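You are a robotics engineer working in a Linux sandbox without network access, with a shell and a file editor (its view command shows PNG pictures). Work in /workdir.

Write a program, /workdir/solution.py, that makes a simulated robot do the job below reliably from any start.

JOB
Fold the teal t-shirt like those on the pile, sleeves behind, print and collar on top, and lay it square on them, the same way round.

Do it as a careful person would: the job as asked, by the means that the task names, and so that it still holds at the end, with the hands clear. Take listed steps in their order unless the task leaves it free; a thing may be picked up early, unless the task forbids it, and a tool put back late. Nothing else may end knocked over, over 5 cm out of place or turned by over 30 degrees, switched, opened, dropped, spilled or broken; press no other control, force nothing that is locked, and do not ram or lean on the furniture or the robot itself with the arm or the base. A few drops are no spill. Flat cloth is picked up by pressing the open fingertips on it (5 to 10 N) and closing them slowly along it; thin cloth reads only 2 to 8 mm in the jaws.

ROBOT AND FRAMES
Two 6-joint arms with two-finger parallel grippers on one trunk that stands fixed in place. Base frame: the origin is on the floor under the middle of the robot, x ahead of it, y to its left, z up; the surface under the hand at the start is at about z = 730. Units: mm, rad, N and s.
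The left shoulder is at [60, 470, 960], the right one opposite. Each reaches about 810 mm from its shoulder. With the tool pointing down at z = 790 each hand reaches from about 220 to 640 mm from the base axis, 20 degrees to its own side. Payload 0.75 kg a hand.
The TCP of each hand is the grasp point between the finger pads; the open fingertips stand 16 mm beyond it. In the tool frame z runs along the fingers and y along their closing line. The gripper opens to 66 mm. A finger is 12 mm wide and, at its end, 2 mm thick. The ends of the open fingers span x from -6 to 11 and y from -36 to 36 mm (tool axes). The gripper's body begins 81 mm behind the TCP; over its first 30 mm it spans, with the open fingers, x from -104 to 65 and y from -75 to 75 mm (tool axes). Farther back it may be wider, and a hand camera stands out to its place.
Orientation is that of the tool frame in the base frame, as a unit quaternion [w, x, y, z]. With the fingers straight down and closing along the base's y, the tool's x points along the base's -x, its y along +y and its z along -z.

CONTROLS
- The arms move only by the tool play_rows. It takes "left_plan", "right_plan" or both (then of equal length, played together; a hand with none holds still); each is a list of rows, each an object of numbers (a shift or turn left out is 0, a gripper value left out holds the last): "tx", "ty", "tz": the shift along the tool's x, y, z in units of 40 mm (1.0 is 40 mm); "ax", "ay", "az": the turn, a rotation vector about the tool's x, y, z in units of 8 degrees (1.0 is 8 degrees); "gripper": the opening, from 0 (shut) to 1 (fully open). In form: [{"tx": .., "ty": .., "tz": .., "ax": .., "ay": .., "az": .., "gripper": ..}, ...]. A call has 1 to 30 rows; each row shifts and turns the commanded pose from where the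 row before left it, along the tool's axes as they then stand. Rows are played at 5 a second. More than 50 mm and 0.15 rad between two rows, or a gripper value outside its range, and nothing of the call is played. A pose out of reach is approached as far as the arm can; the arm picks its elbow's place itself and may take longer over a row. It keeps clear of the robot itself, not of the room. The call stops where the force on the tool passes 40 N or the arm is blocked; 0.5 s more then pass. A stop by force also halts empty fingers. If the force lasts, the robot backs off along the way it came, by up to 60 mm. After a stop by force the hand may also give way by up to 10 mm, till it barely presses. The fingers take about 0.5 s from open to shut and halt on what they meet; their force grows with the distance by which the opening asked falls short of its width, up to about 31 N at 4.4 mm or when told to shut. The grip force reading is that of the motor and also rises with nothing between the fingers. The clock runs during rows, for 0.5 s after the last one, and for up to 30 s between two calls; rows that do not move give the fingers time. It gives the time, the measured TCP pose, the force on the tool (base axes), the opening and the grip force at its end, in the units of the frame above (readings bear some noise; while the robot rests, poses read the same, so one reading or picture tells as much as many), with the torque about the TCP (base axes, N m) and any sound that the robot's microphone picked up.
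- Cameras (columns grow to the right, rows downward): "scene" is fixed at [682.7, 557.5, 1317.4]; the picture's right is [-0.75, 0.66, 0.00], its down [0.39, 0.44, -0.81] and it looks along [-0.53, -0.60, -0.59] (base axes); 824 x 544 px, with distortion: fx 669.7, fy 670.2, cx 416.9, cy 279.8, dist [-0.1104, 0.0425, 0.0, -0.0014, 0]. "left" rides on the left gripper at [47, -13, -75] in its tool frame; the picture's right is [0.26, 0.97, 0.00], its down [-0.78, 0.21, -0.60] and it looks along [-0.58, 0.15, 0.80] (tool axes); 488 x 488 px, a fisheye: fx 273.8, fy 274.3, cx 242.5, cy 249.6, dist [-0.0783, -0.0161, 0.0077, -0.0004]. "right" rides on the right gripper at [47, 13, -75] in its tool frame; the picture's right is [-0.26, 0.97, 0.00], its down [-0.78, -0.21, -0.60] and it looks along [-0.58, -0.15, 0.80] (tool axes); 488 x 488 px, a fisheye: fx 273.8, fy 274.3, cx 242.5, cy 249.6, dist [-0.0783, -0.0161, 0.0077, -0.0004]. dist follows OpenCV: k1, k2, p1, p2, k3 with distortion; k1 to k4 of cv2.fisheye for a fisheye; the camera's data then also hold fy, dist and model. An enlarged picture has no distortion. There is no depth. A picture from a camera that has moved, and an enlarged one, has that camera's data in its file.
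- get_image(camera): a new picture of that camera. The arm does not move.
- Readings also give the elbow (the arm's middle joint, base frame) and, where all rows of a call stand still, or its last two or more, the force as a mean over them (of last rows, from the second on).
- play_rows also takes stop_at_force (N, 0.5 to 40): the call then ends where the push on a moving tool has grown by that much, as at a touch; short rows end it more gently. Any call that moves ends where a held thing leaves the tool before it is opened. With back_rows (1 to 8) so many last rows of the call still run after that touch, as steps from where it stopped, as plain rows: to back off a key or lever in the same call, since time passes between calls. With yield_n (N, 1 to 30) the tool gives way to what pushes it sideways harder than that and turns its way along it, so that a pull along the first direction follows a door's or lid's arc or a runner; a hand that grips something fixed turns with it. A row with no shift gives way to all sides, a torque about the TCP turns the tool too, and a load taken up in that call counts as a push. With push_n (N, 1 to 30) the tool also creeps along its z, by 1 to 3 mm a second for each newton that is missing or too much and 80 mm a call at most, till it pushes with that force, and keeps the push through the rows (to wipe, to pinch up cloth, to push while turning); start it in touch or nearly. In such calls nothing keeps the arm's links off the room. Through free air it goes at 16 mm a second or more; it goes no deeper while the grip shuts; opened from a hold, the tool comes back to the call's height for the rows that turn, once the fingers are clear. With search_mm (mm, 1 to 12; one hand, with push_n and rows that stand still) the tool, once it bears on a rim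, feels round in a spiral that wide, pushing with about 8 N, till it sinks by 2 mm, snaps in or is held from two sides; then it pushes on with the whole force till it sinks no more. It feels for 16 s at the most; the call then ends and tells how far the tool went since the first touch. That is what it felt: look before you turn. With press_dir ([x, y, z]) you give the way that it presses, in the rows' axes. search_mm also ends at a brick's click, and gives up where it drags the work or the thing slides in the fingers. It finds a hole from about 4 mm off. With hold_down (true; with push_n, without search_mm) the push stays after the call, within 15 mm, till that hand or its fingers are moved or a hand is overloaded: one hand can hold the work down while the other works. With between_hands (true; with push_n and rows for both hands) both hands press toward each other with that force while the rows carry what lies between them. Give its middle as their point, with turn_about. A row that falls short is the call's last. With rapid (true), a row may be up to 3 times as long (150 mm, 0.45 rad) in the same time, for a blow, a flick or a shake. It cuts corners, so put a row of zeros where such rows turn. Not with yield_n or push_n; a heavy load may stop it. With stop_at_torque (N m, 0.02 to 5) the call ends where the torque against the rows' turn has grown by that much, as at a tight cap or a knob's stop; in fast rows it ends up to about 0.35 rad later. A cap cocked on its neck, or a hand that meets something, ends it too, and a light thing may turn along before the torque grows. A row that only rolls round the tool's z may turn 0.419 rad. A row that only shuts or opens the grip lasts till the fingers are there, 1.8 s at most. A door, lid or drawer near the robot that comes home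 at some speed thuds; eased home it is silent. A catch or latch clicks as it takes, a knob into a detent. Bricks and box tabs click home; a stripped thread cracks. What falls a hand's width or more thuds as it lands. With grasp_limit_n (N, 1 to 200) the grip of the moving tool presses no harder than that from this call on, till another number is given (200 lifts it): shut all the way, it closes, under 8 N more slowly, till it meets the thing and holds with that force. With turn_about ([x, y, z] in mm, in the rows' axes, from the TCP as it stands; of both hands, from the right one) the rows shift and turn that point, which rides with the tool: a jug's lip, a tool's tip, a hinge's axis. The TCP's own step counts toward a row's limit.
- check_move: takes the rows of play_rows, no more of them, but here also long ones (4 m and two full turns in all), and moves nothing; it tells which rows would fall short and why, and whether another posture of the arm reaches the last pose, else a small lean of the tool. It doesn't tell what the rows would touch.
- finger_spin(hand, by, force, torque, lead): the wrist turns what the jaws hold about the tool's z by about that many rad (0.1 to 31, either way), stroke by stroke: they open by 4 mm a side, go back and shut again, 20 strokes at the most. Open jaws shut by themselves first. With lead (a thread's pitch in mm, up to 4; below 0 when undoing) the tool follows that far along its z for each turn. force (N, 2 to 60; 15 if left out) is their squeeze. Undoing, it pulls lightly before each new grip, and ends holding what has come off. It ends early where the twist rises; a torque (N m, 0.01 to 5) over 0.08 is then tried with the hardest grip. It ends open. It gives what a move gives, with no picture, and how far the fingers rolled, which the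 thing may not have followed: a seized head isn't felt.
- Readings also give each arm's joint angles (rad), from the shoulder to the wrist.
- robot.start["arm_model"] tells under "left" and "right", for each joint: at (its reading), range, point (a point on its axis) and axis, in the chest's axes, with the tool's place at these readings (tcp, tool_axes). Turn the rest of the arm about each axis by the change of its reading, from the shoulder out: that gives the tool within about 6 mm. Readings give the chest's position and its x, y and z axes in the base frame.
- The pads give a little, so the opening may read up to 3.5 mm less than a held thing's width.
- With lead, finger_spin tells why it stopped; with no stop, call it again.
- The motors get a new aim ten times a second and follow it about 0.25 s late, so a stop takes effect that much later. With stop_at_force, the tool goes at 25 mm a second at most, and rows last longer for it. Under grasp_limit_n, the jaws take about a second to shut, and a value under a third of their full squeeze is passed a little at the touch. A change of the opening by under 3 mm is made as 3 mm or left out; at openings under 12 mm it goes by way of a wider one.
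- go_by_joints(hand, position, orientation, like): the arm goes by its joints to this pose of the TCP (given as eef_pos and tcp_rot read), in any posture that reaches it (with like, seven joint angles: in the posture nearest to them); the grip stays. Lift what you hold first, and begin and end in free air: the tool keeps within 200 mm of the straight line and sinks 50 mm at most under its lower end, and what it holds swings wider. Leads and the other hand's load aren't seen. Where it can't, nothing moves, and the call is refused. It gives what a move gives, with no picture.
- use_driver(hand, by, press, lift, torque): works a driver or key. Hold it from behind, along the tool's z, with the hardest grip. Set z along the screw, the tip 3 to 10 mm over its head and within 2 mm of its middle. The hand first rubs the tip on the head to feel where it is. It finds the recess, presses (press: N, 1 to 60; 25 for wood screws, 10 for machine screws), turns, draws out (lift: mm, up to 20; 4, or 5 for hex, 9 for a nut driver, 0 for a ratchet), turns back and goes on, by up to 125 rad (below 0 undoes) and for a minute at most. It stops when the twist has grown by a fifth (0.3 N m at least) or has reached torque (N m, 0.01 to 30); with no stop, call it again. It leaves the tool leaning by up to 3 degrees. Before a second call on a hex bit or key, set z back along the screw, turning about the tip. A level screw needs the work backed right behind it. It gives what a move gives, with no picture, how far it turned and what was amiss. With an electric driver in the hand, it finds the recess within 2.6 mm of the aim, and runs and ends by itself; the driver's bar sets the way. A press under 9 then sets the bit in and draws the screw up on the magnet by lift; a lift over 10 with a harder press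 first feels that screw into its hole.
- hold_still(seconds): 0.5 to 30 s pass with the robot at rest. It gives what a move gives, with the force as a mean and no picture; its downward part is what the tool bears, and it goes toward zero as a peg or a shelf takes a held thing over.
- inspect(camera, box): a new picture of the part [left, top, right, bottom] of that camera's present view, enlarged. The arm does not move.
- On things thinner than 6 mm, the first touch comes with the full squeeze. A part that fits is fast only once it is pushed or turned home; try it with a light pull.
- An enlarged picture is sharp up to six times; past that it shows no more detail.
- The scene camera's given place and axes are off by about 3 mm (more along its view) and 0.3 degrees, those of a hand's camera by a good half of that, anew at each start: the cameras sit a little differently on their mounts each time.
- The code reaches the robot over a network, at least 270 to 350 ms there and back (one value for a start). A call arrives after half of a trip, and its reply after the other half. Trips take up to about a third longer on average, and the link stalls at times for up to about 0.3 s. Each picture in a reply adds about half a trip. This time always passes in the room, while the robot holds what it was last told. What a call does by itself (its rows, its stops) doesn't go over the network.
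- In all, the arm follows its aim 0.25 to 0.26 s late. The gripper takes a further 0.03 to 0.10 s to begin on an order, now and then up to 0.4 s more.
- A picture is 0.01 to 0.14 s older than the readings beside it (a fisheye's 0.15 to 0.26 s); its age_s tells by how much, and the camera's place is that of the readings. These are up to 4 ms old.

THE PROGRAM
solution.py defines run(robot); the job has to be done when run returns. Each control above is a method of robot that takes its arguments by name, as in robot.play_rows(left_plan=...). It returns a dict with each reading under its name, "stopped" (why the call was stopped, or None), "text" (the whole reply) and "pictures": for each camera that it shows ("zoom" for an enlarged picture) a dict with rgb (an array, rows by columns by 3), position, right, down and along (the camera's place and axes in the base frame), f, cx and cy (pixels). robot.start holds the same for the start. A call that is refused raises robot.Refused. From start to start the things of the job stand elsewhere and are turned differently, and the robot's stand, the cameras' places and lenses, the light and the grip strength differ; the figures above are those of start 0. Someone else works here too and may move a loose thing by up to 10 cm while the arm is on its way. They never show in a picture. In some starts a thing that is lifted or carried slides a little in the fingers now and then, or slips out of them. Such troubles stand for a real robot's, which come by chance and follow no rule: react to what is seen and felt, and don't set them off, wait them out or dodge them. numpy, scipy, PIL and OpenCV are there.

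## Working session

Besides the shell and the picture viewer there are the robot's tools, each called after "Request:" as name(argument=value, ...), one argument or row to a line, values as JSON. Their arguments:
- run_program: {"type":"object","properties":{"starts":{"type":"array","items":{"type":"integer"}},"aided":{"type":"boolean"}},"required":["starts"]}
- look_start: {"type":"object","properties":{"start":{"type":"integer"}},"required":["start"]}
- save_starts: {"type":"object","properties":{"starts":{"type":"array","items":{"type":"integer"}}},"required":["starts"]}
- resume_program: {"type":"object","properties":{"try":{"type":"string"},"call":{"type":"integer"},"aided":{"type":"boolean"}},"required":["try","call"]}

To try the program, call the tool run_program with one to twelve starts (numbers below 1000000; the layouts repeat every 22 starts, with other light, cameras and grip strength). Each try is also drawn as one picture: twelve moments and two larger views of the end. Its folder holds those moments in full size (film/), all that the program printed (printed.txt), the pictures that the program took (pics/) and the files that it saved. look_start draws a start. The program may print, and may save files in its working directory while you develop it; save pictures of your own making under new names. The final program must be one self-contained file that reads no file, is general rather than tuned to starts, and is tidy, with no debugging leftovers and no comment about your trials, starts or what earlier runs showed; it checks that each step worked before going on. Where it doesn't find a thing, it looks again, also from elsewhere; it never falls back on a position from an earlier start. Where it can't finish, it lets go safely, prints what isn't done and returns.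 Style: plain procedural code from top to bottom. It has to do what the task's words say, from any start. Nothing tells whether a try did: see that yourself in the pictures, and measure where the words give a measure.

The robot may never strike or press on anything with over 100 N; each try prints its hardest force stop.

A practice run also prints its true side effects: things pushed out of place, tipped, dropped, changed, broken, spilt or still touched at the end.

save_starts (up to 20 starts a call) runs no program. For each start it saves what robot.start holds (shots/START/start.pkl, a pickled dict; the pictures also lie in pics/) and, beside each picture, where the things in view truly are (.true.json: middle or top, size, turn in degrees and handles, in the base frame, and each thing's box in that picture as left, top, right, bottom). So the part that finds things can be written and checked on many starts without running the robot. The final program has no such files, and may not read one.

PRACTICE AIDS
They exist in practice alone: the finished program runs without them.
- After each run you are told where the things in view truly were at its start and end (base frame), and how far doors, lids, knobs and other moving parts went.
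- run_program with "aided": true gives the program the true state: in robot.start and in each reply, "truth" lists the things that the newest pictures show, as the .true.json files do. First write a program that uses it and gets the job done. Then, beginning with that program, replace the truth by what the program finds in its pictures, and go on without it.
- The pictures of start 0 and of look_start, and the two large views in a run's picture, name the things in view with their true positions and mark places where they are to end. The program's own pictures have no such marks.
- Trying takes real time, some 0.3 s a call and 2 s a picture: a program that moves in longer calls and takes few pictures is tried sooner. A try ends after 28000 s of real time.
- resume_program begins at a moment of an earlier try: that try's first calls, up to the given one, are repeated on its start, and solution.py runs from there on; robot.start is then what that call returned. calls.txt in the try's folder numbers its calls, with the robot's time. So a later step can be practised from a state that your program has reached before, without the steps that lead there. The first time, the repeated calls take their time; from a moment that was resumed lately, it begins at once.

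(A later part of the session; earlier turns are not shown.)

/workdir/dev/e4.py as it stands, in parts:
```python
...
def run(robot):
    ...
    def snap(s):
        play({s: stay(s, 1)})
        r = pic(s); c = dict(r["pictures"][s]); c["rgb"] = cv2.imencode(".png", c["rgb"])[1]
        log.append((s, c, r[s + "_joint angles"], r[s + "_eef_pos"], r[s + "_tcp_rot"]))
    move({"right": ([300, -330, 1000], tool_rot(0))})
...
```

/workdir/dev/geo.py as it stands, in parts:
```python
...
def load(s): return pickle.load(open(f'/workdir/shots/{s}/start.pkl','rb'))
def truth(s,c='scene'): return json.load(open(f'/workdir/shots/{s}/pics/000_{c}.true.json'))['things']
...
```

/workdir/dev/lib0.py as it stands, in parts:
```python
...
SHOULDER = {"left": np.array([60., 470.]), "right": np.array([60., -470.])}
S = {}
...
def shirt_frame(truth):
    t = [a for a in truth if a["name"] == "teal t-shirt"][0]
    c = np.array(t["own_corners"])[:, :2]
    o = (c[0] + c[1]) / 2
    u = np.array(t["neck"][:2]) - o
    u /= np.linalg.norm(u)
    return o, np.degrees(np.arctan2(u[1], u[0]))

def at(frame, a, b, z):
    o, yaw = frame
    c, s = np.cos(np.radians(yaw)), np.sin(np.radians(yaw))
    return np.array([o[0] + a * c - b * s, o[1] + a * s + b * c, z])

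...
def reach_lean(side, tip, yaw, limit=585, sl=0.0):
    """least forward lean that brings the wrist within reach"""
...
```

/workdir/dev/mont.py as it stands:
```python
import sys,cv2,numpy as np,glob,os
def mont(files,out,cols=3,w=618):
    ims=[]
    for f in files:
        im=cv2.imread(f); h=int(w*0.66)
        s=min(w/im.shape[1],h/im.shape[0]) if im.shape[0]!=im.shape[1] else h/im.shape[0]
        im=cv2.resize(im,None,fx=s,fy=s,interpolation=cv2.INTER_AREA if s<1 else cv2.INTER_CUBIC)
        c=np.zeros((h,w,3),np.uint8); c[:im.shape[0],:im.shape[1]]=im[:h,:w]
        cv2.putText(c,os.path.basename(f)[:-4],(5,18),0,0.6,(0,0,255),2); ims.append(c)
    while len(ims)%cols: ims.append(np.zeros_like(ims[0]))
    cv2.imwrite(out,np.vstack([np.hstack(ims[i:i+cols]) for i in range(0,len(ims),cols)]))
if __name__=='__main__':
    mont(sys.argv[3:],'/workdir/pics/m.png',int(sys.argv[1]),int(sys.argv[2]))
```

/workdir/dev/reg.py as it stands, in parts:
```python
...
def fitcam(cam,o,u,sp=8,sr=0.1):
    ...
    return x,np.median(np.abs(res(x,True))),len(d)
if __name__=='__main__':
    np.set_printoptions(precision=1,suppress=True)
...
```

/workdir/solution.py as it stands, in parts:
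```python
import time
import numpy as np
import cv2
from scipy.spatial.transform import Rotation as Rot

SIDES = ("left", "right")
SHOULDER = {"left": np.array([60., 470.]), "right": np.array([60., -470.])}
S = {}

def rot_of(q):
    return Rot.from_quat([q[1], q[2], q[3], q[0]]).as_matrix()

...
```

View /workdir/runs/006_start7/film.png

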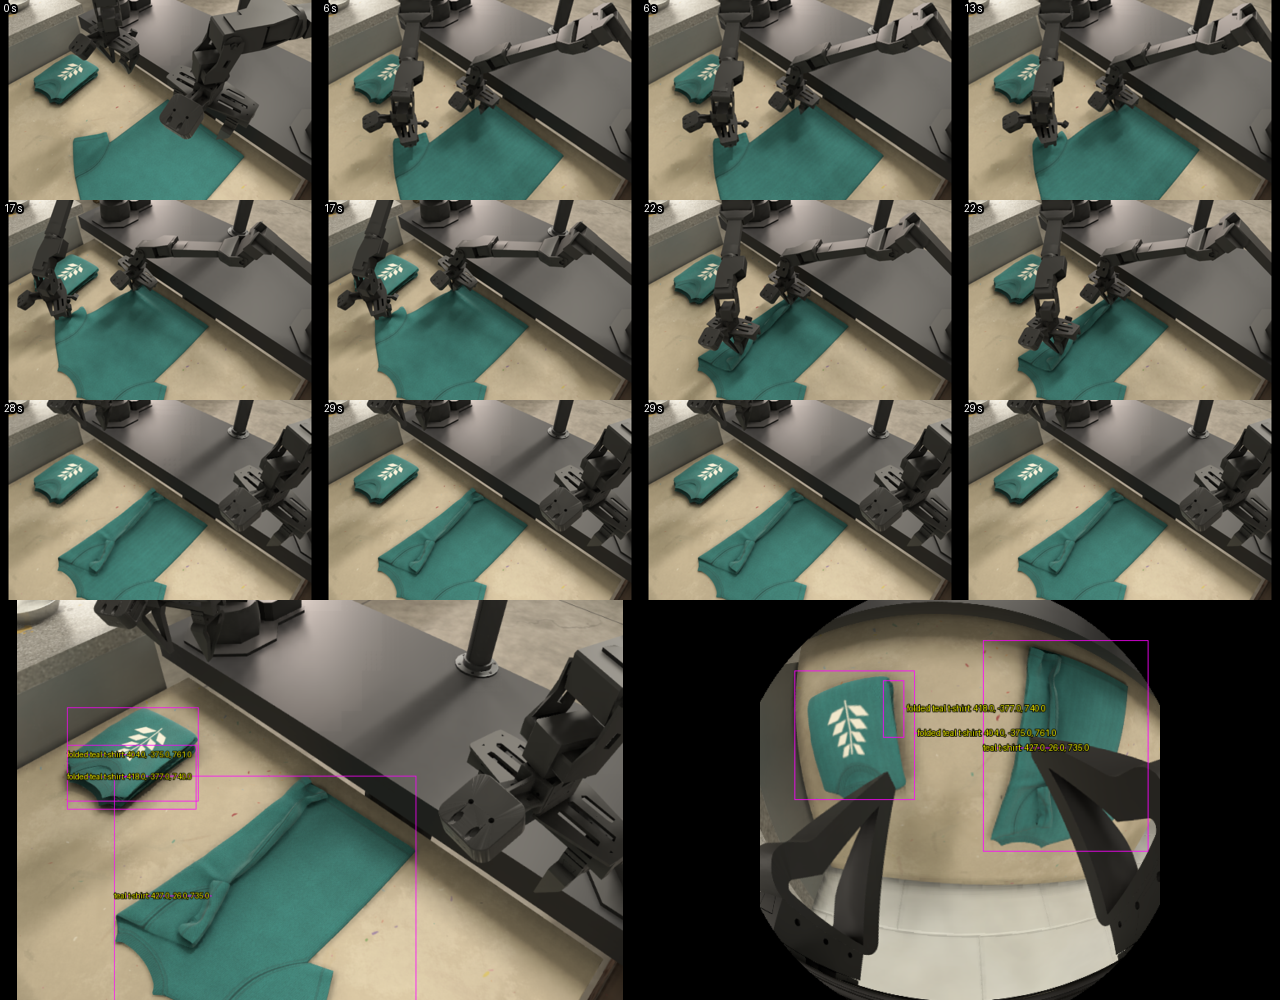

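```bash
cd /workdir; python3 - <<'E'
s=open('dev/e4.py').read()
s=s.replace('''log.append((s, c, r[s + "_joint angles"], r[s + "_eef_pos"], r[s + "_tcp_rot"]))''','''r = S["r"]; log.append((s, c, r[s + "_joint angles"], r[s + "_eef_pos"], r[s + "_tcp_rot"]))''')
open('dev/e4.py','w').write(s)
E
cat dev/lib0.py dev/e4.py > solution.py
python3 - <<'E'
import pickle
d=pickle.load(open('/workdir/shots/0/start.pkl','rb'))
print(d.keys()); print(d['arm_model'])
E
```

```text
dict_keys(['stopped', 'text', 't', 'left_eef_pos', 'left_tcp_rot', 'left_ft_force', 'left_torque', 'left_gripper_width', 'left_grip_force', 'left_joint angles', 'left_elbow', 'right_eef_pos', 'right_tcp_rot', 'right_ft_force', 'right_torque', 'right_gripper_width', 'right_grip_force', 'right_joint angles', 'right_elbow', 'chest position', 'chest axes', 'pictures', 'arm_model'])
{'left': {'at': [0.31957, -0.00716, 0.0, 1.86035, -0.00052, 1.29957, 0.3173], 'range': [[-3.05433, 3.05433], [-1.81514, 1.22173], [0.0, 0.0], [0.03491, 3.10669], [-3.05433, 3.05433], [-1.8326, 2.19911], [-3.05433, 3.05433]], 'point': [[60.0, 470.0, -48.1], [60.0, 470.0, 0.0], [60.0, 470.0, 0.0], [114.5, 452.0, 300.4], [296.9, 391.6, 244.7], [388.0, 361.5, 216.8], [386.9, 361.9, 112.1]], 'axis': [[0.0, 0.0, -1.0], [0.3141, 0.9494, 0.0], [0.0, 0.0, 0.0], [0.3141, 0.9494, 0.0], [-0.9118, 0.3017, 0.2787], [0.3142, 0.9493, 0.0005], [0.0105, -0.004, 0.9999]], 'slides': [False, False, False, False, False, False, False], 'tcp': [386.0, 362.3, 17.1], 'tool_axes': [[-1.0, 0.0016, 0.0097], [0.0017, 1.0, 0.0039], [-0.0097, 0.004, -0.9999]]}, 'right': {'at': [1.0664, 0.39305, 0.0, 1.44164, 0.00087, 1.32139, 1.0643], 'range': [[-3.05433, 3.05433], [-1.81514, 1.22173], [0.0, 0.0], [0.03491, 3.10669], [-3.05433, 3.05433], [-1.8326, 2.19911], [-3.05433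, 3.05433]], 'point': [[60.0, -470.0, -48.0], [60.0, -470.0, 0.0], [60.0, -470.0, 0.0], [142.1, -321.2, 254.3], [235.4, -152.2, 202.1], [282.1, -67.7, 176.0], [281.3, -69.0, 71.3]], 'axis': [[0.0, 0.0, 1.0], [-0.8755, 0.4833, 0.0], [0.0, 0.0, 0.0], [-0.8755, 0.4833, 0.0], [0.4665, 0.8452, -0.2609], [-0.8754, 0.4835, 0.0008], [-0.0078, -0.0123, -0.9999]], 'slides': [False, False, False, False, False, False, False], 'tcp': [280.6, -70.2, -23.7], 'tool_axes': [[-1.0, -0.0011, 0.007], [-0.0011, 0.9999, -0.0123], [-0.007, -0.0123, -0.9999]]}}
```

Request:
run_program(
  starts=[0,7,9,13],
  aided=true,
)

```text
start 0: the program ran to its end; ended at 114 s after 86 calls; force stops 0; side effects: none; picture: runs/008_start0/film.png
truly, at the start (base frame, mm): teal t-shirt middle [442.0, 136.0, 732.0], its own corners (two of the hem, then the upper outer ends) [[184.0, 13.0, 732.0], [244.0, 341.0, 732.0], [600.0, 364.0, 733.0], [510.0, -133.0, 733.0]], the middle of its top edge [642.0, 100.0, 732.0], 100% lying open; folded teal t-shirt middle [444.0, -310.0, 761.0], turned -88.0 degrees; folded teal t-shirt middle [455.0, -317.0, 740.0], turned -91.0 degrees
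truly, at the end (base frame, mm): teal t-shirt middle [442.0, 136.0, 732.0], its own corners (two of the hem, then the upper outer ends) [[184.0, 13.0, 732.0], [244.0, 341.0, 732.0], [600.0, 364.0, 733.0], [510.0, -133.0, 733.0]], the middle of its top edge [642.0, 100.0, 732.0], 100% lying open; folded teal t-shirt middle [444.0, -310.0, 761.0], turned -88.0 degrees; folded teal t-shirt middle [455.0, -317.0, 740.0], turned -91.0 degrees

start 7: the program ran to its end; ended at 112 s after 86 calls; force stops 0; side effects: none; picture: runs/008_start7/film.png
truly, at the start (base frame, mm): teal t-shirt middle [437.0, 138.0, 732.0], its own corners (two of the hem, then the upper outer ends) [[201.0, -23.0, 732.0], [210.0, 310.0, 732.0], [559.0, 387.0, 733.0], [545.0, -117.0, 733.0]], the middle of its top edge [640.0, 133.0, 732.0], 100% lying open; folded teal t-shirt middle [404.0, -375.0, 761.0], turned -82.0 degrees; folded teal t-shirt middle [418.0, -377.0, 740.0], turned -85.0 degrees
truly, at the end (base frame, mm): teal t-shirt middle [437.0, 138.0, 732.0], its own corners (two of the hem, then the upper outer ends) [[201.0, -23.0, 732.0], [210.0, 310.0, 732.0], [559.0, 387.0, 733.0], [545.0, -117.0, 733.0]], the middle of its top edge [640.0, 133.0, 732.0], 100% lying open; folded teal t-shirt middle [404.0, -375.0, 761.0], turned -82.0 degrees; folded teal t-shirt middle [418.0, -377.0, 740.0], turned -85.0 degrees

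start 9: the program ran to its end; ended at 119 s after 86 calls; force stops 0; side effects: none; picture: runs/008_start9/film.png
truly, at the start (base frame, mm): teal t-shirt middle [475.0, 129.0, 732.0], its own corners (two of the hem, then the upper outer ends) [[267.0, -67.0, 732.0], [224.0, 264.0, 732.0], [556.0, 394.0, 733.0], [622.0, -106.0, 733.0]], the middle of its top edge [676.0, 155.0, 732.0], 100% lying open; folded teal t-shirt middle [436.0, -325.0, 761.0], turned -78.0 degrees; folded teal t-shirt middle [450.0, -324.0, 740.0], turned -81.0 degrees
truly, at the end (base frame, mm): teal t-shirt middle [475.0, 129.0, 732.0], its own corners (two of the hem, then the upper outer ends) [[267.0, -67.0, 732.0], [224.0, 264.0, 732.0], [556.0, 394.0, 733.0], [622.0, -106.0, 733.0]], the middle of its top edge [676.0, 155.0, 732.0], 100% lying open; folded teal t-shirt middle [436.0, -325.0, 761.0], turned -78.0 degrees; folded teal t-shirt middle [450.0, -324.0, 740.0], turned -81.0 degrees

start 13: the program ran to its end; ended at 116 s after 86 calls; force stops 0; side effects: none; picture: runs/008_start13/film.png
truly, at the start (base frame, mm): teal t-shirt middle [452.0, 151.0, 732.0], its own corners (two of the hem, then the upper outer ends) [[242.0, -42.0, 732.0], [202.0, 289.0, 732.0], [536.0, 415.0, 733.0], [596.0, -86.0, 733.0]], the middle of its top edge [653.0, 175.0, 732.0], 100% lying open; folded teal t-shirt middle [436.0, -301.0, 761.0], turned -75.0 degrees; folded teal t-shirt middle [449.0, -300.0, 740.0], turned -77.0 degrees
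truly, at the end (base frame, mm): teal t-shirt middle [452.0, 151.0, 732.0], its own corners (two of the hem, then the upper outer ends) [[242.0, -42.0, 732.0], [202.0, 289.0, 732.0], [536.0, 415.0, 733.0], [596.0, -86.0, 733.0]], the middle of its top edge [653.0, 175.0, 732.0], 100% lying open; folded teal t-shirt middle [436.0, -301.0, 761.0], turned -75.0 degrees; folded teal t-shirt middle [449.0, -300.0, 740.0], turned -77.0 degrees
```

```bash
cd /workdir/dev; cat > an4.py <<'E'
import sys; from reg import *
np.set_printoptions(precision=1,suppress=True,linewidth=200)
for run in sys.argv[1:]:
    log,F,am,T=pickle.load(open(run+'/cal.pkl','rb')); o=F[0]; u=np.array([np.cos(np.radians(F[1])),np.sin(np.radians(F[1]))])
    print(run)
    for s,c,q,p,rq in log:
        c['rgb']=cv2.imdecode(c['rgb'],1)
        x,r,n=fitcam(c,o,u)
        R=Rot.from_quat([rq[1],rq[2],rq[3],rq[0]]).as_matrix(); tcp=np.array(p)
        t=Rot.from_rotvec(x[3:]).apply(tcp-c['position'])+c['position']+x[:3]-tcp
        print(s[0],np.round(tcp),np.round(np.degrees(q))[[0,1,3,4,5,6]],'rot base',np.degrees(x[3:]),'tool',np.degrees(R.T@x[3:]),'tcp',t,'%.1f'%r,n)
E
python3 an4.py ../runs/008_start0 ../runs/008_start9; python3 mont.py 7 280 $(ls ../runs/008_start9/pics/*.png | tail -28)
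```

```text
../runs/008_start0
l [448. 303. 951.] [23. 15. 91.  0. 74. 23.] rot base [ 1.5 -3.2 -0.4] tool [-1.5 -3.2  0.4] tcp [4.  2.9 3.5] 0.6 403
l [449. 300. 951.] [ 20.  31.  69.   8. 103.  20.] rot base [ 1.8 -2.9 -0.1] tool [-1.7 -2.9 -0.7] tcp [4.5 4.4 0.9] 0.8 683
l [450. 300. 941.] [ 10.  13. 101.  33.  65.  -3.] rot base [ 2.5 -1.3  0.4] tool [-2.4 -1.3  0.2] tcp [1.4 7.5 1.7] 0.5 569
l [449. 301. 951.] [ 23.  15.  91.   0.  74. -36.] rot base [ 1.1 -3.4 -0.6] tool [-3.4 -0.8  0.6] tcp [3.8 2.3 4.5] 0.5 635
l [450. 301. 951.] [ 23.  15.  91.   0.  74. -86.] rot base [ 0.6 -3.1 -0.6] tool [-2.7  1.6  0.6] tcp [3.8 2.7 3.6] 0.6 767
l [450. 300. 951.] [23. 15. 91.  0. 74. 83.] rot base [ 1.6 -2.8 -0.7] tool [ 1.6 -2.8  0.7] tcp [4.2 2.7 4.1] 0.4 500
l [352. 251. 848.] [ 37.  14. 114.  -1.  52.  38.] rot base [ 0.3 -3.  -1. ] tool [-0.2 -3.   0.9] tcp [ 3.2 -0.1  5.8] 0.4 598
l [559. 298. 851.] [19. 41. 67.  0. 72. 19.] rot base [ 1.3 -2.5 -0.7] tool [-1.3 -2.5  0.7] tcp [3.7 1.3 2.9] 0.8 406
l [600. 153. 851.] [ 34.  53.  48. -12.  64.  38.] rot base [ 0.2 -3.1 -1.3] tool [ 0.3 -3.1  1.3] tcp [ 3.2 -1.9  5.9] 0.6 467
l [352.   5. 841.] [58. 48. 57. -1. 76. 58.] rot base [ 0.3 -3.2 -0.7] tool [-0.3 -3.2  0.6] tcp [ 4.1 -7.6  5. ] 0.4 553
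l [330. -46. 828.] [57. 41. 78. 24. 40. 42.] rot base [ 1.6 -2.7 -0.6] tool [-1.6 -2.2  1.8] tcp [ 1.9 -6.7  2. ] 0.4 507
l [333.   3. 849.] [ 60.  45.  61.  -0.  74. -30.] rot base [-2.5 -3.2 -0.9] tool [-3.2 -2.5  0.8] tcp [ 3.2 -4.5  4.3] 0.4 401
l [447. 202. 885.] [ 41.  38.  69. -15.  88.  43.] rot base [ 0.3 -3.6 -1.4] tool [-0.4 -3.9 -0. ] tcp [ 5.5 -0.6  4.9] 0.6 469
l [450. 299. 941.] [24. 17. 90. -0. 74. 24.] rot base [ 1.5 -3.1 -0.6] tool [-1.5 -3.1  0.5] tcp [3.9 2.5 3.6] 0.6 399
r [380. -51. 954.] [52. 37. 56.  0. 87. 52.] rot base [-4.1 -1.7  5.3] tool [ 4.1 -1.7 -5.3] tcp [ 3.  -1.9  3.4] 0.8 468
r [379. -50. 953.] [ 49.  47.  38.  12. 105.  50.] rot base [-2.9 -1.4  5.3] tool [ 4.2 -1.4 -4.4] tcp [ 2.8 -2.8  1.8] 0.5 538
r [379. -49. 939.] [45. 23. 86. 27. 53. 32.] rot base [-1.9 -2.9  6.3] tool [ 2.   0.5 -6.9] tcp [ 0.6 -7.4 -3.4] 0.4 655
r [380. -51. 954.] [52. 36. 56.  0. 87. -7.] rot base [-2.6 -2.2  5.3] tool [ 3.2  1.2 -5.3] tcp [-0.4 -6.8  0.8] 0.6 647
r [380. -50. 954.] [ 53.  37.  56.   0.  87. -57.] rot base [-2.  -2.2  5. ] tool [ 1.4  2.6 -5. ] tcp [ -1.  -10.1   0.1] 0.5 648
r [380. -98. 939.] [49. 29. 71.  0. 81. 99.] rot base [-4.2 -1.3  5.9] tool [ 1.8 -4.2 -5.8] tcp [ 5.  -3.   3.9] 0.4 338
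r [ 320. -100.  848.] [55. 28. 92.  0. 61. 55.] rot base [-4.3 -1.9  6.3] tool [ 4.3 -1.9 -6.2] tcp [ 2.9 -1.2  1.4] 0.6 411
r [499. -98. 852.] [40. 54. 43.  0. 83. 40.] rot base [-4.  -0.8  6. ] tool [ 4.  -0.8 -6. ] tcp [ 2.5 -0.5 -0.2] 0.6 354
r [559. -50. 852.] [ 45.  61.  32. -18.  70.  49.] rot base [-5.2 -1.1  3.5] tool [ 3.3 -1.1 -5.3] tcp [ 2.2 -0.2  2.1] 0.6 421
r [330.  27. 835.] [61. 54. 47. -0. 81. 62.] rot base [-2.7 -2.1  5.3] tool [ 2.7 -2.3 -5.3] tcp [ 2.7 -5.   2.7] 0.4 549
r [328. 118. 837.] [61. 52. 54. 18. 50. 52.] rot base [-3.4 -3.5  5.9] tool [ 3.5 -0.3 -6.8] tcp [ 2.1 -0.6  0.8] 0.5 649
r [330.  27. 834.] [ 61.  54.  47.   0.  81. -28.] rot base [-2.3 -2.1  5.4] tool [ 2.2  2.3 -5.3] tcp [ 3.  -6.1  2.4] 0.5 932
r [ 399. -199.  893.] [ 31.  16. 104.  22.  52.  18.] rot base [-2.1 -1.6  7.9] tool [ 2.3  1.2 -7.9] tcp [-0.3 -7.2  0.4] 0.8 432
r [380. -51. 954.] [53. 37. 56.  0. 87. 53.] rot base [-2.8 -1.6  5.5] tool [ 2.8 -1.6 -5.5] tcp [ 2.7 -7.3  3.9] 0.5 471
../runs/008_start9
l [447. 303. 951.] [23. 15. 91.  0. 74. 23.] rot base [-1.6 -0.9  3.1] tool [ 1.6 -0.9 -3.1] tcp [0.2 0.5 1.2] 0.6 522
l [450. 300. 952.] [ 20.  32.  69.   9. 103.  20.] rot base [-0.7 -1.   3.1] tool [ 1.9 -1.  -2.5] tcp [-0.2  0.5 -0. ] 0.9 841
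l [451. 299. 941.] [ 10.  14. 101.  33.  65.  -3.] rot base [-1.2  0.2  3.9] tool [ 1.3 -1.8 -3.4] tcp [1.6 2.3 1.6] 0.8 628
l [450. 301. 952.] [ 23.  15.  91.   0.  74. -37.] rot base [-1.9 -0.9  3.1] tool [ 0.2 -2.1 -3.1] tcp [ 3.  -1.1  0.2] 0.5 781
l [450. 301. 952.] [ 23.  15.  91.   0.  74. -87.] rot base [-2.1 -0.4  3.3] tool [-1.1 -1.8 -3.3] tcp [ 3.3 -2.7  1.2] 0.8 774
l [450. 301. 951.] [23. 15. 91.  0. 74. 83.] rot base [-1.1 -0.8  3. ] tool [ 1.3  0.5 -3. ] tcp [-1.4 -0.9 -0.1] 0.5 487
l [351. 249. 850.] [ 37.  14. 114.   0.  52.  37.] rot base [-2.  -0.7  3.7] tool [ 2.  -0.7 -3.7] tcp [-0.   0.3  0.2] 0.5 648
l [558. 298. 849.] [19. 41. 68.  0. 71. 19.] rot base [-2.2 -1.3  3.3] tool [ 2.2 -1.4 -3.3] tcp [ 1.1  0.5 -0.5] 0.7 469
l [600. 152. 850.] [ 34.  53.  48. -12.  63.  38.] rot base [-2.8 -1.   2.6] tool [ 1.7 -1.  -3.4] tcp [0.7 0.3 0.8] 0.6 463
l [351.   2. 842.] [58. 48. 56. -1. 77. 58.] rot base [-1.5  0.1  3.1] tool [ 1.5  0.2 -3.1] tcp [-1.1 -3.9  1.3] 0.4 993
l [328. -48. 830.] [58. 40. 78. 24. 40. 42.] rot base [-1.2  0.6  3.5] tool [ 1.2 -1.1 -3.4] tcp [ 0.6 -5.3 -0.1] 0.4 678
l [332.   1. 850.] [ 60.  45.  61.  -0.  74. -30.] rot base [-3.   0.7  2.7] tool [ 0.7 -3.  -2.7] tcp [ 0.8 -4.5  2.8] 0.4 431
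l [447. 201. 888.] [ 41.  38.  69. -15.  88.  43.] rot base [-2.  -1.1  2.8] tool [ 2.  -0.1 -2.9] tcp [-0.8  1.   0.4] 0.6 502
l [450. 299. 941.] [24. 17. 90.  0. 74. 24.] rot base [-1.8 -0.9  2.9] tool [ 1.9 -0.9 -2.9] tcp [0.  1.4 2.1] 0.7 507
r [380. -52. 956.] [52. 36. 56.  0. 88. 52.] rot base [ 0.3 -2.  -1.4] tool [-0.2 -2.1  1.3] tcp [ 2.2 -0.7  7.2] 0.4 585
r [380. -50. 955.] [ 49.  47.  38.  11. 105.  50.] rot base [-0.2 -2.2 -1.8] tool [-0.3 -2.2  1.7] tcp [ 2.3 -1.5  3.8] 0.4 719
r [379. -48. 939.] [45. 23. 86. 27. 53. 32.] rot base [-0.6 -1.2 -0.9] tool [ 0.6 -1.5  0.2] tcp [ 0.5 -2.3  5.8] 0.5 865
r [380. -50. 955.] [53. 37. 55.  0. 88. -7.] rot base [ 0.4 -1.9 -1.1] tool [ 1.4 -1.3  1.1] tcp [ 3. -1.  7.] 0.4 668
r [380. -49. 955.] [ 53.  37.  55.   0.  88. -57.] rot base [ 0.3 -1.8 -1.2] tool [1.8 0.4 1.1] tcp [ 3.1 -1.4  6.6] 0.4 809
r [379. -98. 940.] [49. 29. 71.  0. 81. 99.] rot base [-0.1 -2.2 -1.2] tool [-1.6 -1.5  1.2] tcp [ 2.  -0.8  5.1] 0.3 392
r [ 321. -101.  848.] [55. 28. 92.  0. 61. 55.] rot base [ 0.7 -2.8 -0.5] tool [-0.7 -2.8  0.5] tcp [-2.8  0.4  3.4] 0.4 560
r [ 500. -100.  853.] [40. 53. 44.  0. 82. 40.] rot base [ 0.3 -2.  -0.6] tool [-0.3 -2.   0.6] tcp [ 2.6 -0.1  1.8] 0.5 397
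r [560. -51. 853.] [ 45.  61.  33. -18.  69.  49.] rot base [ 1.3 -2.1 -0.4] tool [-1.  -2.1  0.9] tcp [1.7 0.9 3.5] 0.6 528
r [331.  26. 835.] [61. 53. 48. -0. 80. 61.] rot base [ 0.8 -2.8 -1. ] tool [-0.8 -2.8  1.1] tcp [-1.6  1.6  6.1] 0.4 714
r [328. 118. 837.] [61. 52. 54. 18. 49. 53.] rot base [ 0.4 -1.7 -0.9] tool [-0.5 -1.9 -0.1] tcp [-2.8 -1.   7.2] 0.4 720
r [331.  28. 834.] [ 61.  54.  47.  -0.  81. -28.] rot base [ 0.7 -2.5 -1. ] tool [ 2.4 -0.7  1.1] tcp [-0.4  1.5  5.5] 0.4 832
r [ 399. -199.  893.] [ 31.  16. 104.  22.  52.  18.] rot base [-0.6 -1.2 -0.2] tool [ 0.6 -1.2 -0.2] tcp [ 1.6 -4.1  1.1] 0.5 427
r [380. -52. 953.] [52. 36. 57.  0. 87. 52.] rot base [ 0.3 -2.1 -1.3] tool [-0.2 -2.2  1.2] tcp [ 2.  -0.6  7.1] 0.4 581
```

View /workdir/pics/m.png

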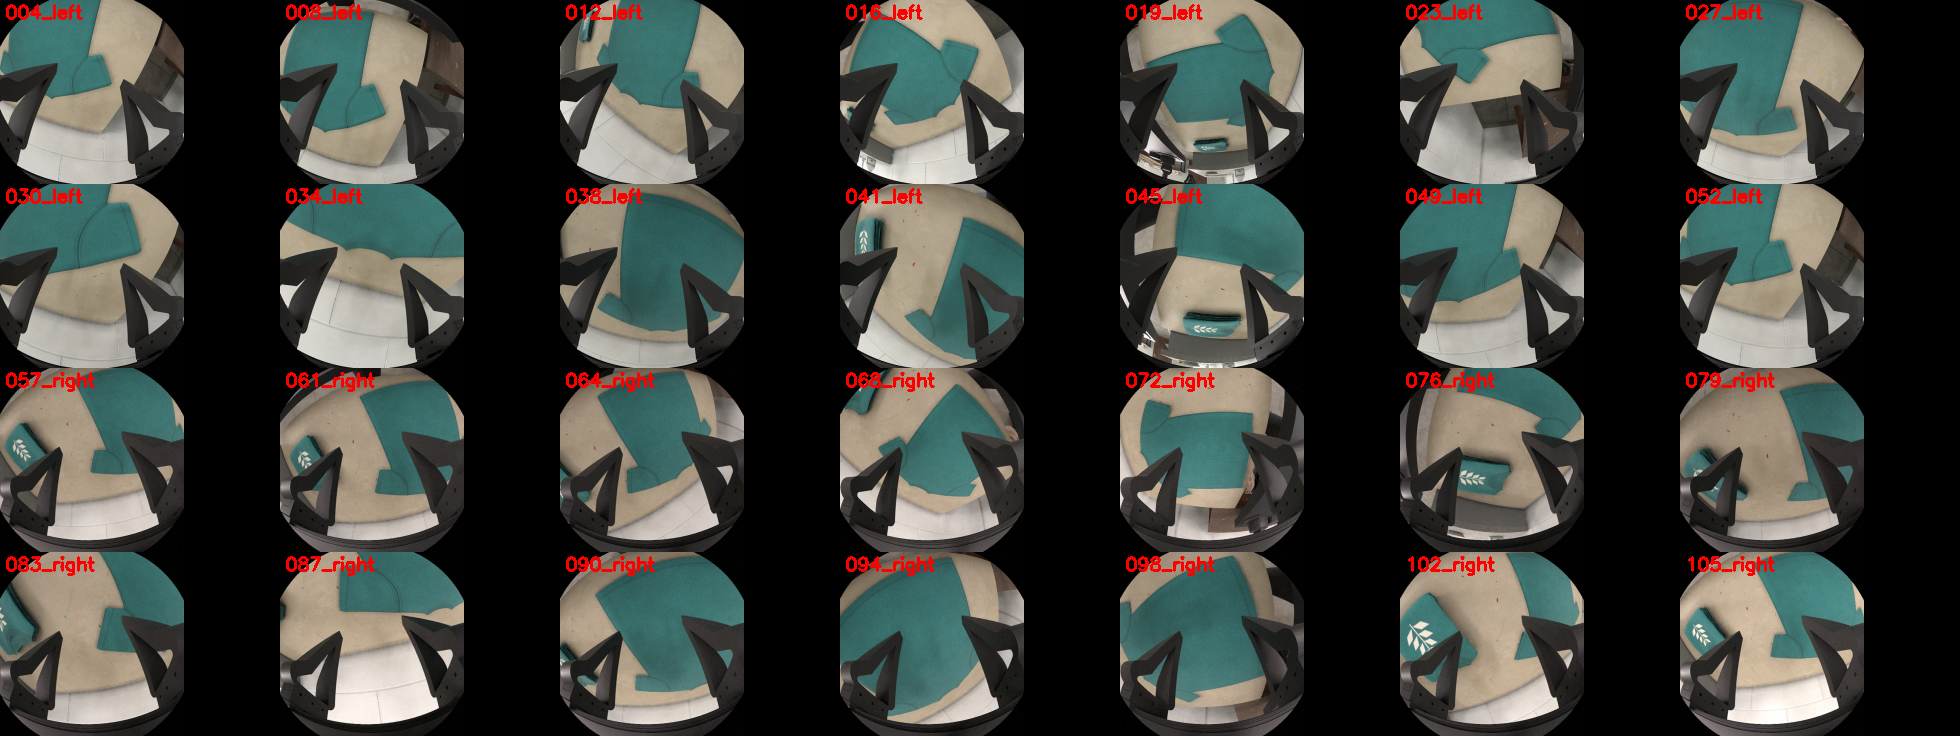

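```bash
cd /workdir/dev; cat > t1.py <<'E'
from tmpl import *
exec(open('lib0.py').read())
for s in range(22):
    T=truth(s); 
    for c in ('left','right'):
        if len(T)<2: T=T+[t for t in truth(s,c) if t['name'].startswith('folded')]
    F=shirt_frame(T); out=f'{s:2d} hem {F[0].round()} yaw {F[1]:5.1f}'
    for side,a,b,y in (('left',25,-150,0),('right',315,-225,-31),('right',315,-225,0)):
        t=at(F,a,b,730); R=reach_lean(side,t,F[1]+y); d=np.linalg.norm(t-216*R[:,2]-np.r_[SHOULDER[side],960])
        out+=f' | {t[:2].round()} lean {np.degrees(np.arccos(-R[2,2])):3.0f} d {d:.0f}'
    if len(T)>1: out+=f" pile {T[1]['centre'][:2]} {T[1]['yaw']+90}"
    print(out)
E
python3 t1.py
```

```text
 0 hem [214. 177.] yaw -10.2 | [212.  25.] lean nan d 471 | [ 484. -100.] lean   0 d 563 | [ 484. -100.] lean nan d 563 pile [444.0, -310.0] 2.0
 1 hem [215.  94.] yaw  11.3 | [269. -49.] lean   0 d 559 | [568. -65.] lean  45 d 589 | [568. -65.] lean  21 d 583 pile [386.0, -346.0] 15.0
 2 hem [184. 160.] yaw   1.6 | [213.  10.] lean   0 d 485 | [505. -56.] lean  31 d 585 | [505. -56.] lean   9 d 583 pile [310.0, -302.0] 5.0
 3 hem [230. 170.] yaw  -8.2 | [233.  18.] lean nan d 484 | [510. -98.] lean nan d 584 | [510. -98.] lean nan d 584
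 4 hem [270.  74.] yaw   8.5 | [317. -70.] lean  15 d 585 | [ 615. -101.] lean  45 d 600 | [ 615. -101.] lean  26 d 583 pile [479.0, -287.0] 2.0
 5 hem [221. 116.] yaw  -8.7 | [223. -36.] lean   0 d 532 | [ 498. -154.] lean   0 d 540 | [ 498. -154.] lean   0 d 540 pile [332.0, -309.0] -14.0
 6 hem [264. 223.] yaw -17.3 | [243.  72.] lean nan d 438 | [497. -85.] lean   0 d 583 | [497. -85.] lean nan d 583 pile [320.0, -328.0] 7.0
 7 hem [206. 144.] yaw  -1.4 | [227.  -7.] lean nan d 506 | [515. -89.] lean   9 d 584 | [515. -89.] lean   4 d 582 pile [404.0, -375.0] 8.0
 8 hem [240.  82.] yaw  13.1 | [298. -58.] lean   0 d 580 | [597. -66.] lean  45 d 602 | [597. -66.] lean  28 d 582 pile [506.0, -344.0] -29.0
 9 hem [246.  98.] yaw   7.5 | [290. -47.] lean nan d 566 | [587. -84.] lean  45 d 597 | [587. -84.] lean  22 d 585 pile [436.0, -325.0] 12.0
10 hem [246.  66.] yaw  13.0 | [304. -75.] lean  27 d 587 | [603. -83.] lean  45 d 594 | [603. -83.] lean  25 d 585 pile [468.0, -322.0] 19.0
11 hem [272. 169.] yaw  -8.5 | [275.  17.] lean   0 d 502 | [ 550. -100.] lean  32 d 600 | [ 550. -100.] lean  12 d 584 pile [501.0, -345.0] 2.0
12 hem [226. 121.] yaw   8.1 | [272. -24.] lean   0 d 538 | [570. -58.] lean  45 d 604 | [570. -58.] lean  24 d 583 pile [384.0, -312.0] -25.0
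13 hem [222. 124.] yaw   6.8 | [265. -22.] lean   0 d 533 | [561. -63.] lean  45 d 598 | [561. -63.] lean  21 d 583 pile [436.0, -301.0] 15.0
14 hem [221. 150.] yaw   8.8 | [269.   6.] lean nan d 509 | [567. -24.] lean  45 d 627 | [567. -24.] lean  32 d 584 pile [411.0, -331.0] 21.0
15 hem [224. 180.] yaw  -1.4 | [246.  30.] lean nan d 478 | [534. -52.] lean  37 d 611 | [534. -52.] lean  19 d 583 pile [395.0, -294.0] -10.0
16 hem [234. 187.] yaw -14.4 | [220.  35.] lean   0 d 463 | [ 483. -109.] lean nan d 556 | [ 483. -109.] lean   0 d 556 pile [359.0, -337.0] 32.0
17 hem [290. 174.] yaw  -6.0 | [300.  22.] lean   0 d 509 | [580. -83.] lean  38 d 627 | [580. -83.] lean  26 d 583
18 hem [250. 152.] yaw   1.4 | [278.   3.] lean nan d 515 | [570. -65.] lean  45 d 616 | [570. -65.] lean  24 d 584 pile [417.0, -379.0] 12.0
19 hem [242.  78.] yaw   6.7 | [285. -68.] lean   0 d 583 | [ 582. -108.] lean  34 d 584 | [ 582. -108.] lean  16 d 583 pile [434.0, -321.0] 16.0
20 hem [206.  56.] yaw   0.3 | [232. -94.] lean   6 d 584 | [ 523. -168.] lean   0 d 553 | [ 523. -168.] lean   0 d 553 pile [347.0, -303.0] 16.0
21 hem [267. 124.] yaw   1.9 | [297. -26.] lean   0 d 550 | [589. -91.] lean  45 d 607 | [589. -91.] lean  23 d 584/workdir/dev/t1.py:10: RuntimeWarning: invalid value encountered in arccos
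  out+=f' | {t[:2].round()} lean {np.degrees(np.arccos(-R[2,2])):3.0f} d {d:.0f}'
```

```bash
cd /workdir/dev; python3 - <<'E'
reg=open('reg.py').read()
body=reg[reg.index('HALF='):reg.index("if __name__")]
lib='''import time
import numpy as np
import cv2
from scipy.optimize import least_squares
from scipy.ndimage import map_coordinates
from scipy.spatial.transform import Rotation as Rot
np.set_printoptions(precision=1, suppress=True, linewidth=200)
def teal(rgb):
    f=rgb.astype(np.float32)
    return (f[...,1]-f[...,0])/(f[...,1]+f[...,0]+12)
'''+body+'''
L, Rt = "left", "right"
SH = {L: np.array([60., 470., 960.]), Rt: np.array([60., -470., 960.])}
S = {}
UP = np.array([0, 0, 1.])

def rot_of(q): return Rot.from_quat([q[1], q[2], q[3], q[0]]).as_matrix()
def rv(v): return Rot.from_rotvec(v).as_matrix()
def dirv(deg): return np.array([np.cos(np.radians(deg)), np.sin(np.radians(deg)), 0])
def down(yaw): return (Rot.from_euler("z", yaw, degrees=True) * Rot.from_euler("y", 180, degrees=True)).as_matrix()
def lean(R, toward, deg):
    v = dirv(toward)
    return rv(np.radians(deg) * np.array([v[1], -v[0], 0])) @ R
def span(s, tip, R): return np.linalg.norm(tip - 216 * R[:, 2] - SH[s])
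def radial(s, tip, R, limit=580):
    v = tip - SH[s]; a = np.degrees(np.arctan2(v[1], v[0]))
    for f in np.arange(0, 91, 0.5):
        Q = lean(R, a, f)
        if span(s, tip, Q) <= limit: break
    return Q
def level(s, tip, yaw, limit=583):
    best = None
    for f in sorted(np.arange(-42, 43, 1.0), key=abs):
        R = lean(down(yaw), yaw, f); d = span(s, tip, R)
        if d <= limit: return R
        if best is None or d < best[0]: best = (d, R)
    return best[1]

def read(s):
    r = S["r"]
    return np.array(r[s + "_eef_pos"], float), rot_of(r[s + "_tcp_rot"])
def where(s):
    p, R = read(s); R = S["E"][s] @ R
    return p + 16 * R[:, 2] + S["D"][s], R
def raw(s, tip, R):
    return tip - 16 * R[:, 2] - S["D"][s], S["E"][s].T @ R
def begin(robot):
    S.update(robot=robot, t0=time.time(), r=robot.start, E={L: np.eye(3), Rt: np.eye(3)}, D={L: np.zeros(3), Rt: np.zeros(3)})
    S["cmd"] = {s: read(s) for s in SH}
    S["aim"] = {s: where(s) for s in SH}
def show(tag):
    r = S["r"]; t = "%s t=%.0f real=%.0f stop=%s" % (tag, r["t"], time.time() - S["t0"], r["stopped"])
    for s in SH:
        if s + "_eef_pos" in r:
            t += " | %s %s e%s F%s w%s g%s" % (s[0], where(s)[0], read(s)[0] - S["cmd"][s][0], np.array(r[s + "_ft_force"]), r[s + "_gripper_width"], r[s + "_grip_force"])
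    print(t, flush=True)
def rows_to(s, poses):
    p, R = S["cmd"][s]; rows = []
    for q, Q, g in poses:
        t = R.T @ (q - p) / 40; a = np.degrees(Rot.from_matrix(R.T @ Q).as_rotvec()) / 8
        row = dict(tx=t[0], ty=t[1], tz=t[2], ax=a[0], ay=a[1], az=a[2])
        if g is not None: row["gripper"] = g / 66
        rows.append({k: float(v) for k, v in row.items()}); p, R = q, Q
    S["cmd"][s] = (p, R)
    return rows
def play(paths, **kw):
    n = max(len(p) for p in paths.values())
    for k in range(0, n, 30):
        r = S["r"] = S["robot"].play_rows(**{s + "_plan": rows_to(s, p[k:k + 30]) for s, p in paths.items()}, **kw)
        if r["stopped"]:
            show("STOP"); print(r["text"][:400])
            for s in paths: S["cmd"][s] = read(s); S["aim"][s] = where(s)
            break
    return r
def go(*ways, mm=20, g=None, **kw):
    """ways: dicts side -> (tip, R)"""
    paths = {s: [] for s in ways[0]}; cur = dict(S["cmd"])
    for w in ways:
        goal = {s: raw(s, np.asarray(w[s][0], float), w[s][1]) for s in paths}
        turn = {s: Rot.from_matrix(cur[s][1].T @ goal[s][1]).as_rotvec() for s in paths}
        n = int(np.ceil(max(max(np.linalg.norm(goal[s][0] - cur[s][0]) / mm, np.linalg.norm(turn[s]) / 0.12, 1e-6) for s in paths)))
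        for s in paths:
            paths[s] += [(cur[s][0] + (goal[s][0] - cur[s][0]) * k / n, cur[s][1] @ rv(turn[s] * k / n), g) for k in range(1, n + 1)]
            cur[s] = goal[s]; S["aim"][s] = (np.asarray(w[s][0], float), w[s][1])
    return play(paths, **kw)
def jaws(sides, *ws):
    return play({s: [S["cmd"][s] + (w,) for w in ws] for s in sides})
def shift(d): return {s: (S["aim"][s][0] + v, S["aim"][s][1]) for s, v in d.items()}
def settle(goal, z=True, **kw):
    go({s: (S["aim"][s][0] + (goal[s][0] - where(s)[0]) * [1, 1, z], goal[s][1]) for s in goal}, **kw)
def pic(c): return S["robot"].get_image(camera=c)
def shirt_frame(truth):
    t = [a for a in truth if a["name"] == "teal t-shirt"][0]
    c = np.array(t["own_corners"])[:, :2]; o = (c[0] + c[1]) / 2; u = np.array(t["neck"][:2]) - o
    return o, np.degrees(np.arctan2(u[1], u[0]))
def at(F, a, b, z): return np.r_[F[0], z] + a * dirv(F[1]) + b * dirv(F[1] + 90)
HEMS = {0:(214,177),1:(215,94),2:(184,160),3:(230,170),4:(270,74),5:(221,116),6:(264,223),7:(206,144),8:(240,82),9:(246,98),10:(246,66),11:(272,169),12:(226,121),13:(222,124),14:(221,150),15:(224,180),16:(234,187),17:(290,174),18:(250,152),19:(242,78),20:(206,56),21:(267,124)}
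def layout(F): return min(HEMS, key=lambda k: np.hypot(*(F[0] - HEMS[k])))
def calibrate(F):
    go({L: ([400, 230, 900], down(-20)), Rt: ([400, -70, 900], down(30))}, mm=45, g=66)
    jaws(SH, 66)
    for s in SH:
        c = pic(s)["pictures"][s]; x, r, n = fitcam(c, F[0], dirv(F[1])[:2]); p = read(s)[0]
        S["E"][s] = rv(x[3:]); S["D"][s] = (rv(x[3:]) @ (p - c["position"]) + c["position"] + x[:3] - p) * [0.7, 0.7, 0]
        print("cal", s, np.degrees(x[3:]), S["D"][s], "%.2f" % r, n)
def pinch(goal, w, depth=7):
    go({s: (t + 80 * UP, R) for s, (t, R) in goal.items()}, {s: (t + 20 * UP, R) for s, (t, R) in goal.items()}, mm=40, g=w)
    go({s: (t + (t - where(s)[0]) * [1, 1, 0] - depth * UP, R) for s, (t, R) in goal.items()}, mm=10); show("pressed")
    for s in goal: pic(s)
    jaws(goal, w / 2, 0); show("shut")
    for s in goal: pic(s)
def tell(tag):
    t = pic("scene")["truth"]
    t = [a for a in t if a["name"] == "teal t-shirt"]
    if t: print(tag, "top", t[0]["top_z"], "own", t[0]["own_corners"], "neck", t[0]["neck"], "open", t[0]["lies_open"], flush=True); return t[0]
def park():
    go({L: ([400, 330, 1030], down(-90)), Rt: ([400, -140, 1030], down(90))}, mm=45, g=66); jaws(SH, 66)
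    for s in SH: pic(s)
    return tell("park")
'''
open('lib1.py','w').write(lib)
E
cat > e5.py <<'E'

def run(robot):
    begin(robot)
    F = shirt_frame(robot.start["truth"]); k = layout(F)
    T, w = {0: (1, 22), 7: (1, 32), 3: (2, 22), 15: (2, 32), 5: (3, 22), 11: (3, 32), 2: (4, 22), 13: (4, 32)}[k]
    print("variant", T, w)
    calibrate(F)
    if T == 2:
        G = {L: (385, 150), Rt: (30, -145)}
        P = {s: at(F, *G[s], 730) for s in G}
        pinch({s: (P[s], level(s, P[s], F[1])) for s in G}, w)
        ways = []
        for f in np.linspace(0, 1, 10):
            yaw = F[1] + (90 - F[1]) * f
            c = at(F, 207, 0, 0) * (1 - f) + np.array([420, 130, 0]) * f + np.array([60, 0, 0]) * np.sin(np.pi * f)
            Fk = ((c - 207 * dirv(yaw))[:2], yaw)
            ways.append({s: (at(Fk, *G[s], 752), radial(s, at(Fk, *G[s], 752), down(yaw))) for s in G})
        go(*ways); show("turned"); tell("turned"); jaws(G, 25); go(shift({s: 80 * UP for s in G})); park(); return
    G = {L: (25, -167 + 3 + w / 2), Rt: (322, -(235 - w / 2))}
    P = {s: at(F, *G[s], 730) for s in G}
    pinch({s: (P[s], level(s, P[s], F[1])) for s in G}, w)
    B = {s: G[s][1] + w / 2 for s in G}
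    def pose(Fk, c, phi, tilt=0, z0=742):
        out = {}
        for s in G:
            l = c - B[s]
            t = at(Fk, G[s][0] + (1.5 if s == L else -1.5), c - l * np.cos(np.radians(phi)), z0 + l * np.sin(np.radians(phi)))
            out[s] = (t, radial(s, t, lean(down(Fk[1]), Fk[1] - 90, tilt)))
        return out
    def frame(p, yaw, b): return ((np.r_[p, 0] - 175 * dirv(yaw) - b * dirv(yaw + 90))[:2], yaw)
    p0 = at(F, 175, -170, 0)[:2]
    Fend = frame([280, 110], -90, -94)
    ways = []
    if T == 1:
        for f in np.linspace(0, 1, 10):
            ways.append(pose(frame(p0 * (1 - f) + np.array([290, 110]) * f + [20 * np.sin(np.pi * f), 0], F[1] + (-90 - F[1]) * f, -170), -94, 0, z0=750))
        go(*ways); show("turned"); tell("turned")
        go(pose(Fend, -94, 35))
    else:
        c = 100 if T == 3 else 255
        go(pose(F, -94, 30), pose(frame(p0 + [20, 60], F[1], 0), 0, 90), pose(frame(p0 + [30, 90], F[1], c), c, 90), mm=25); show("hung"); tell("hung")
        for f in np.linspace(0, 1, 10):
            ways.append(pose(frame((p0 + [30, 90]) * (1 - f) + np.array([560 if T == 3 else 620, 110]) * f, F[1] + (-90 - F[1]) * f, c), c, 90))
        go(*ways, mm=25); show("turned"); tell("turned")
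        go(pose(Fend, -94, 45), mm=20)
    show("laid"); tell("laid")
    end = pose(Fend, -94, 180, 30)
    go(pose(Fend, -94, 70), pose(Fend, -94, 90), pose(Fend, -94, 120, 10), pose(Fend, -94, 150, 20), end, mm=12)
    settle(end); show("folded"); tell("folded")
    for s in G: pic(s)
    jaws(G, 16)
    go(shift({s: np.array([35, 0, 15.]) for s in G}), shift({s: np.array([50, 0, 70.]) for s in G}), mm=12)
    park()
E
cat lib1.py e5.py > ../solution.py
```

```text
(no output)
```

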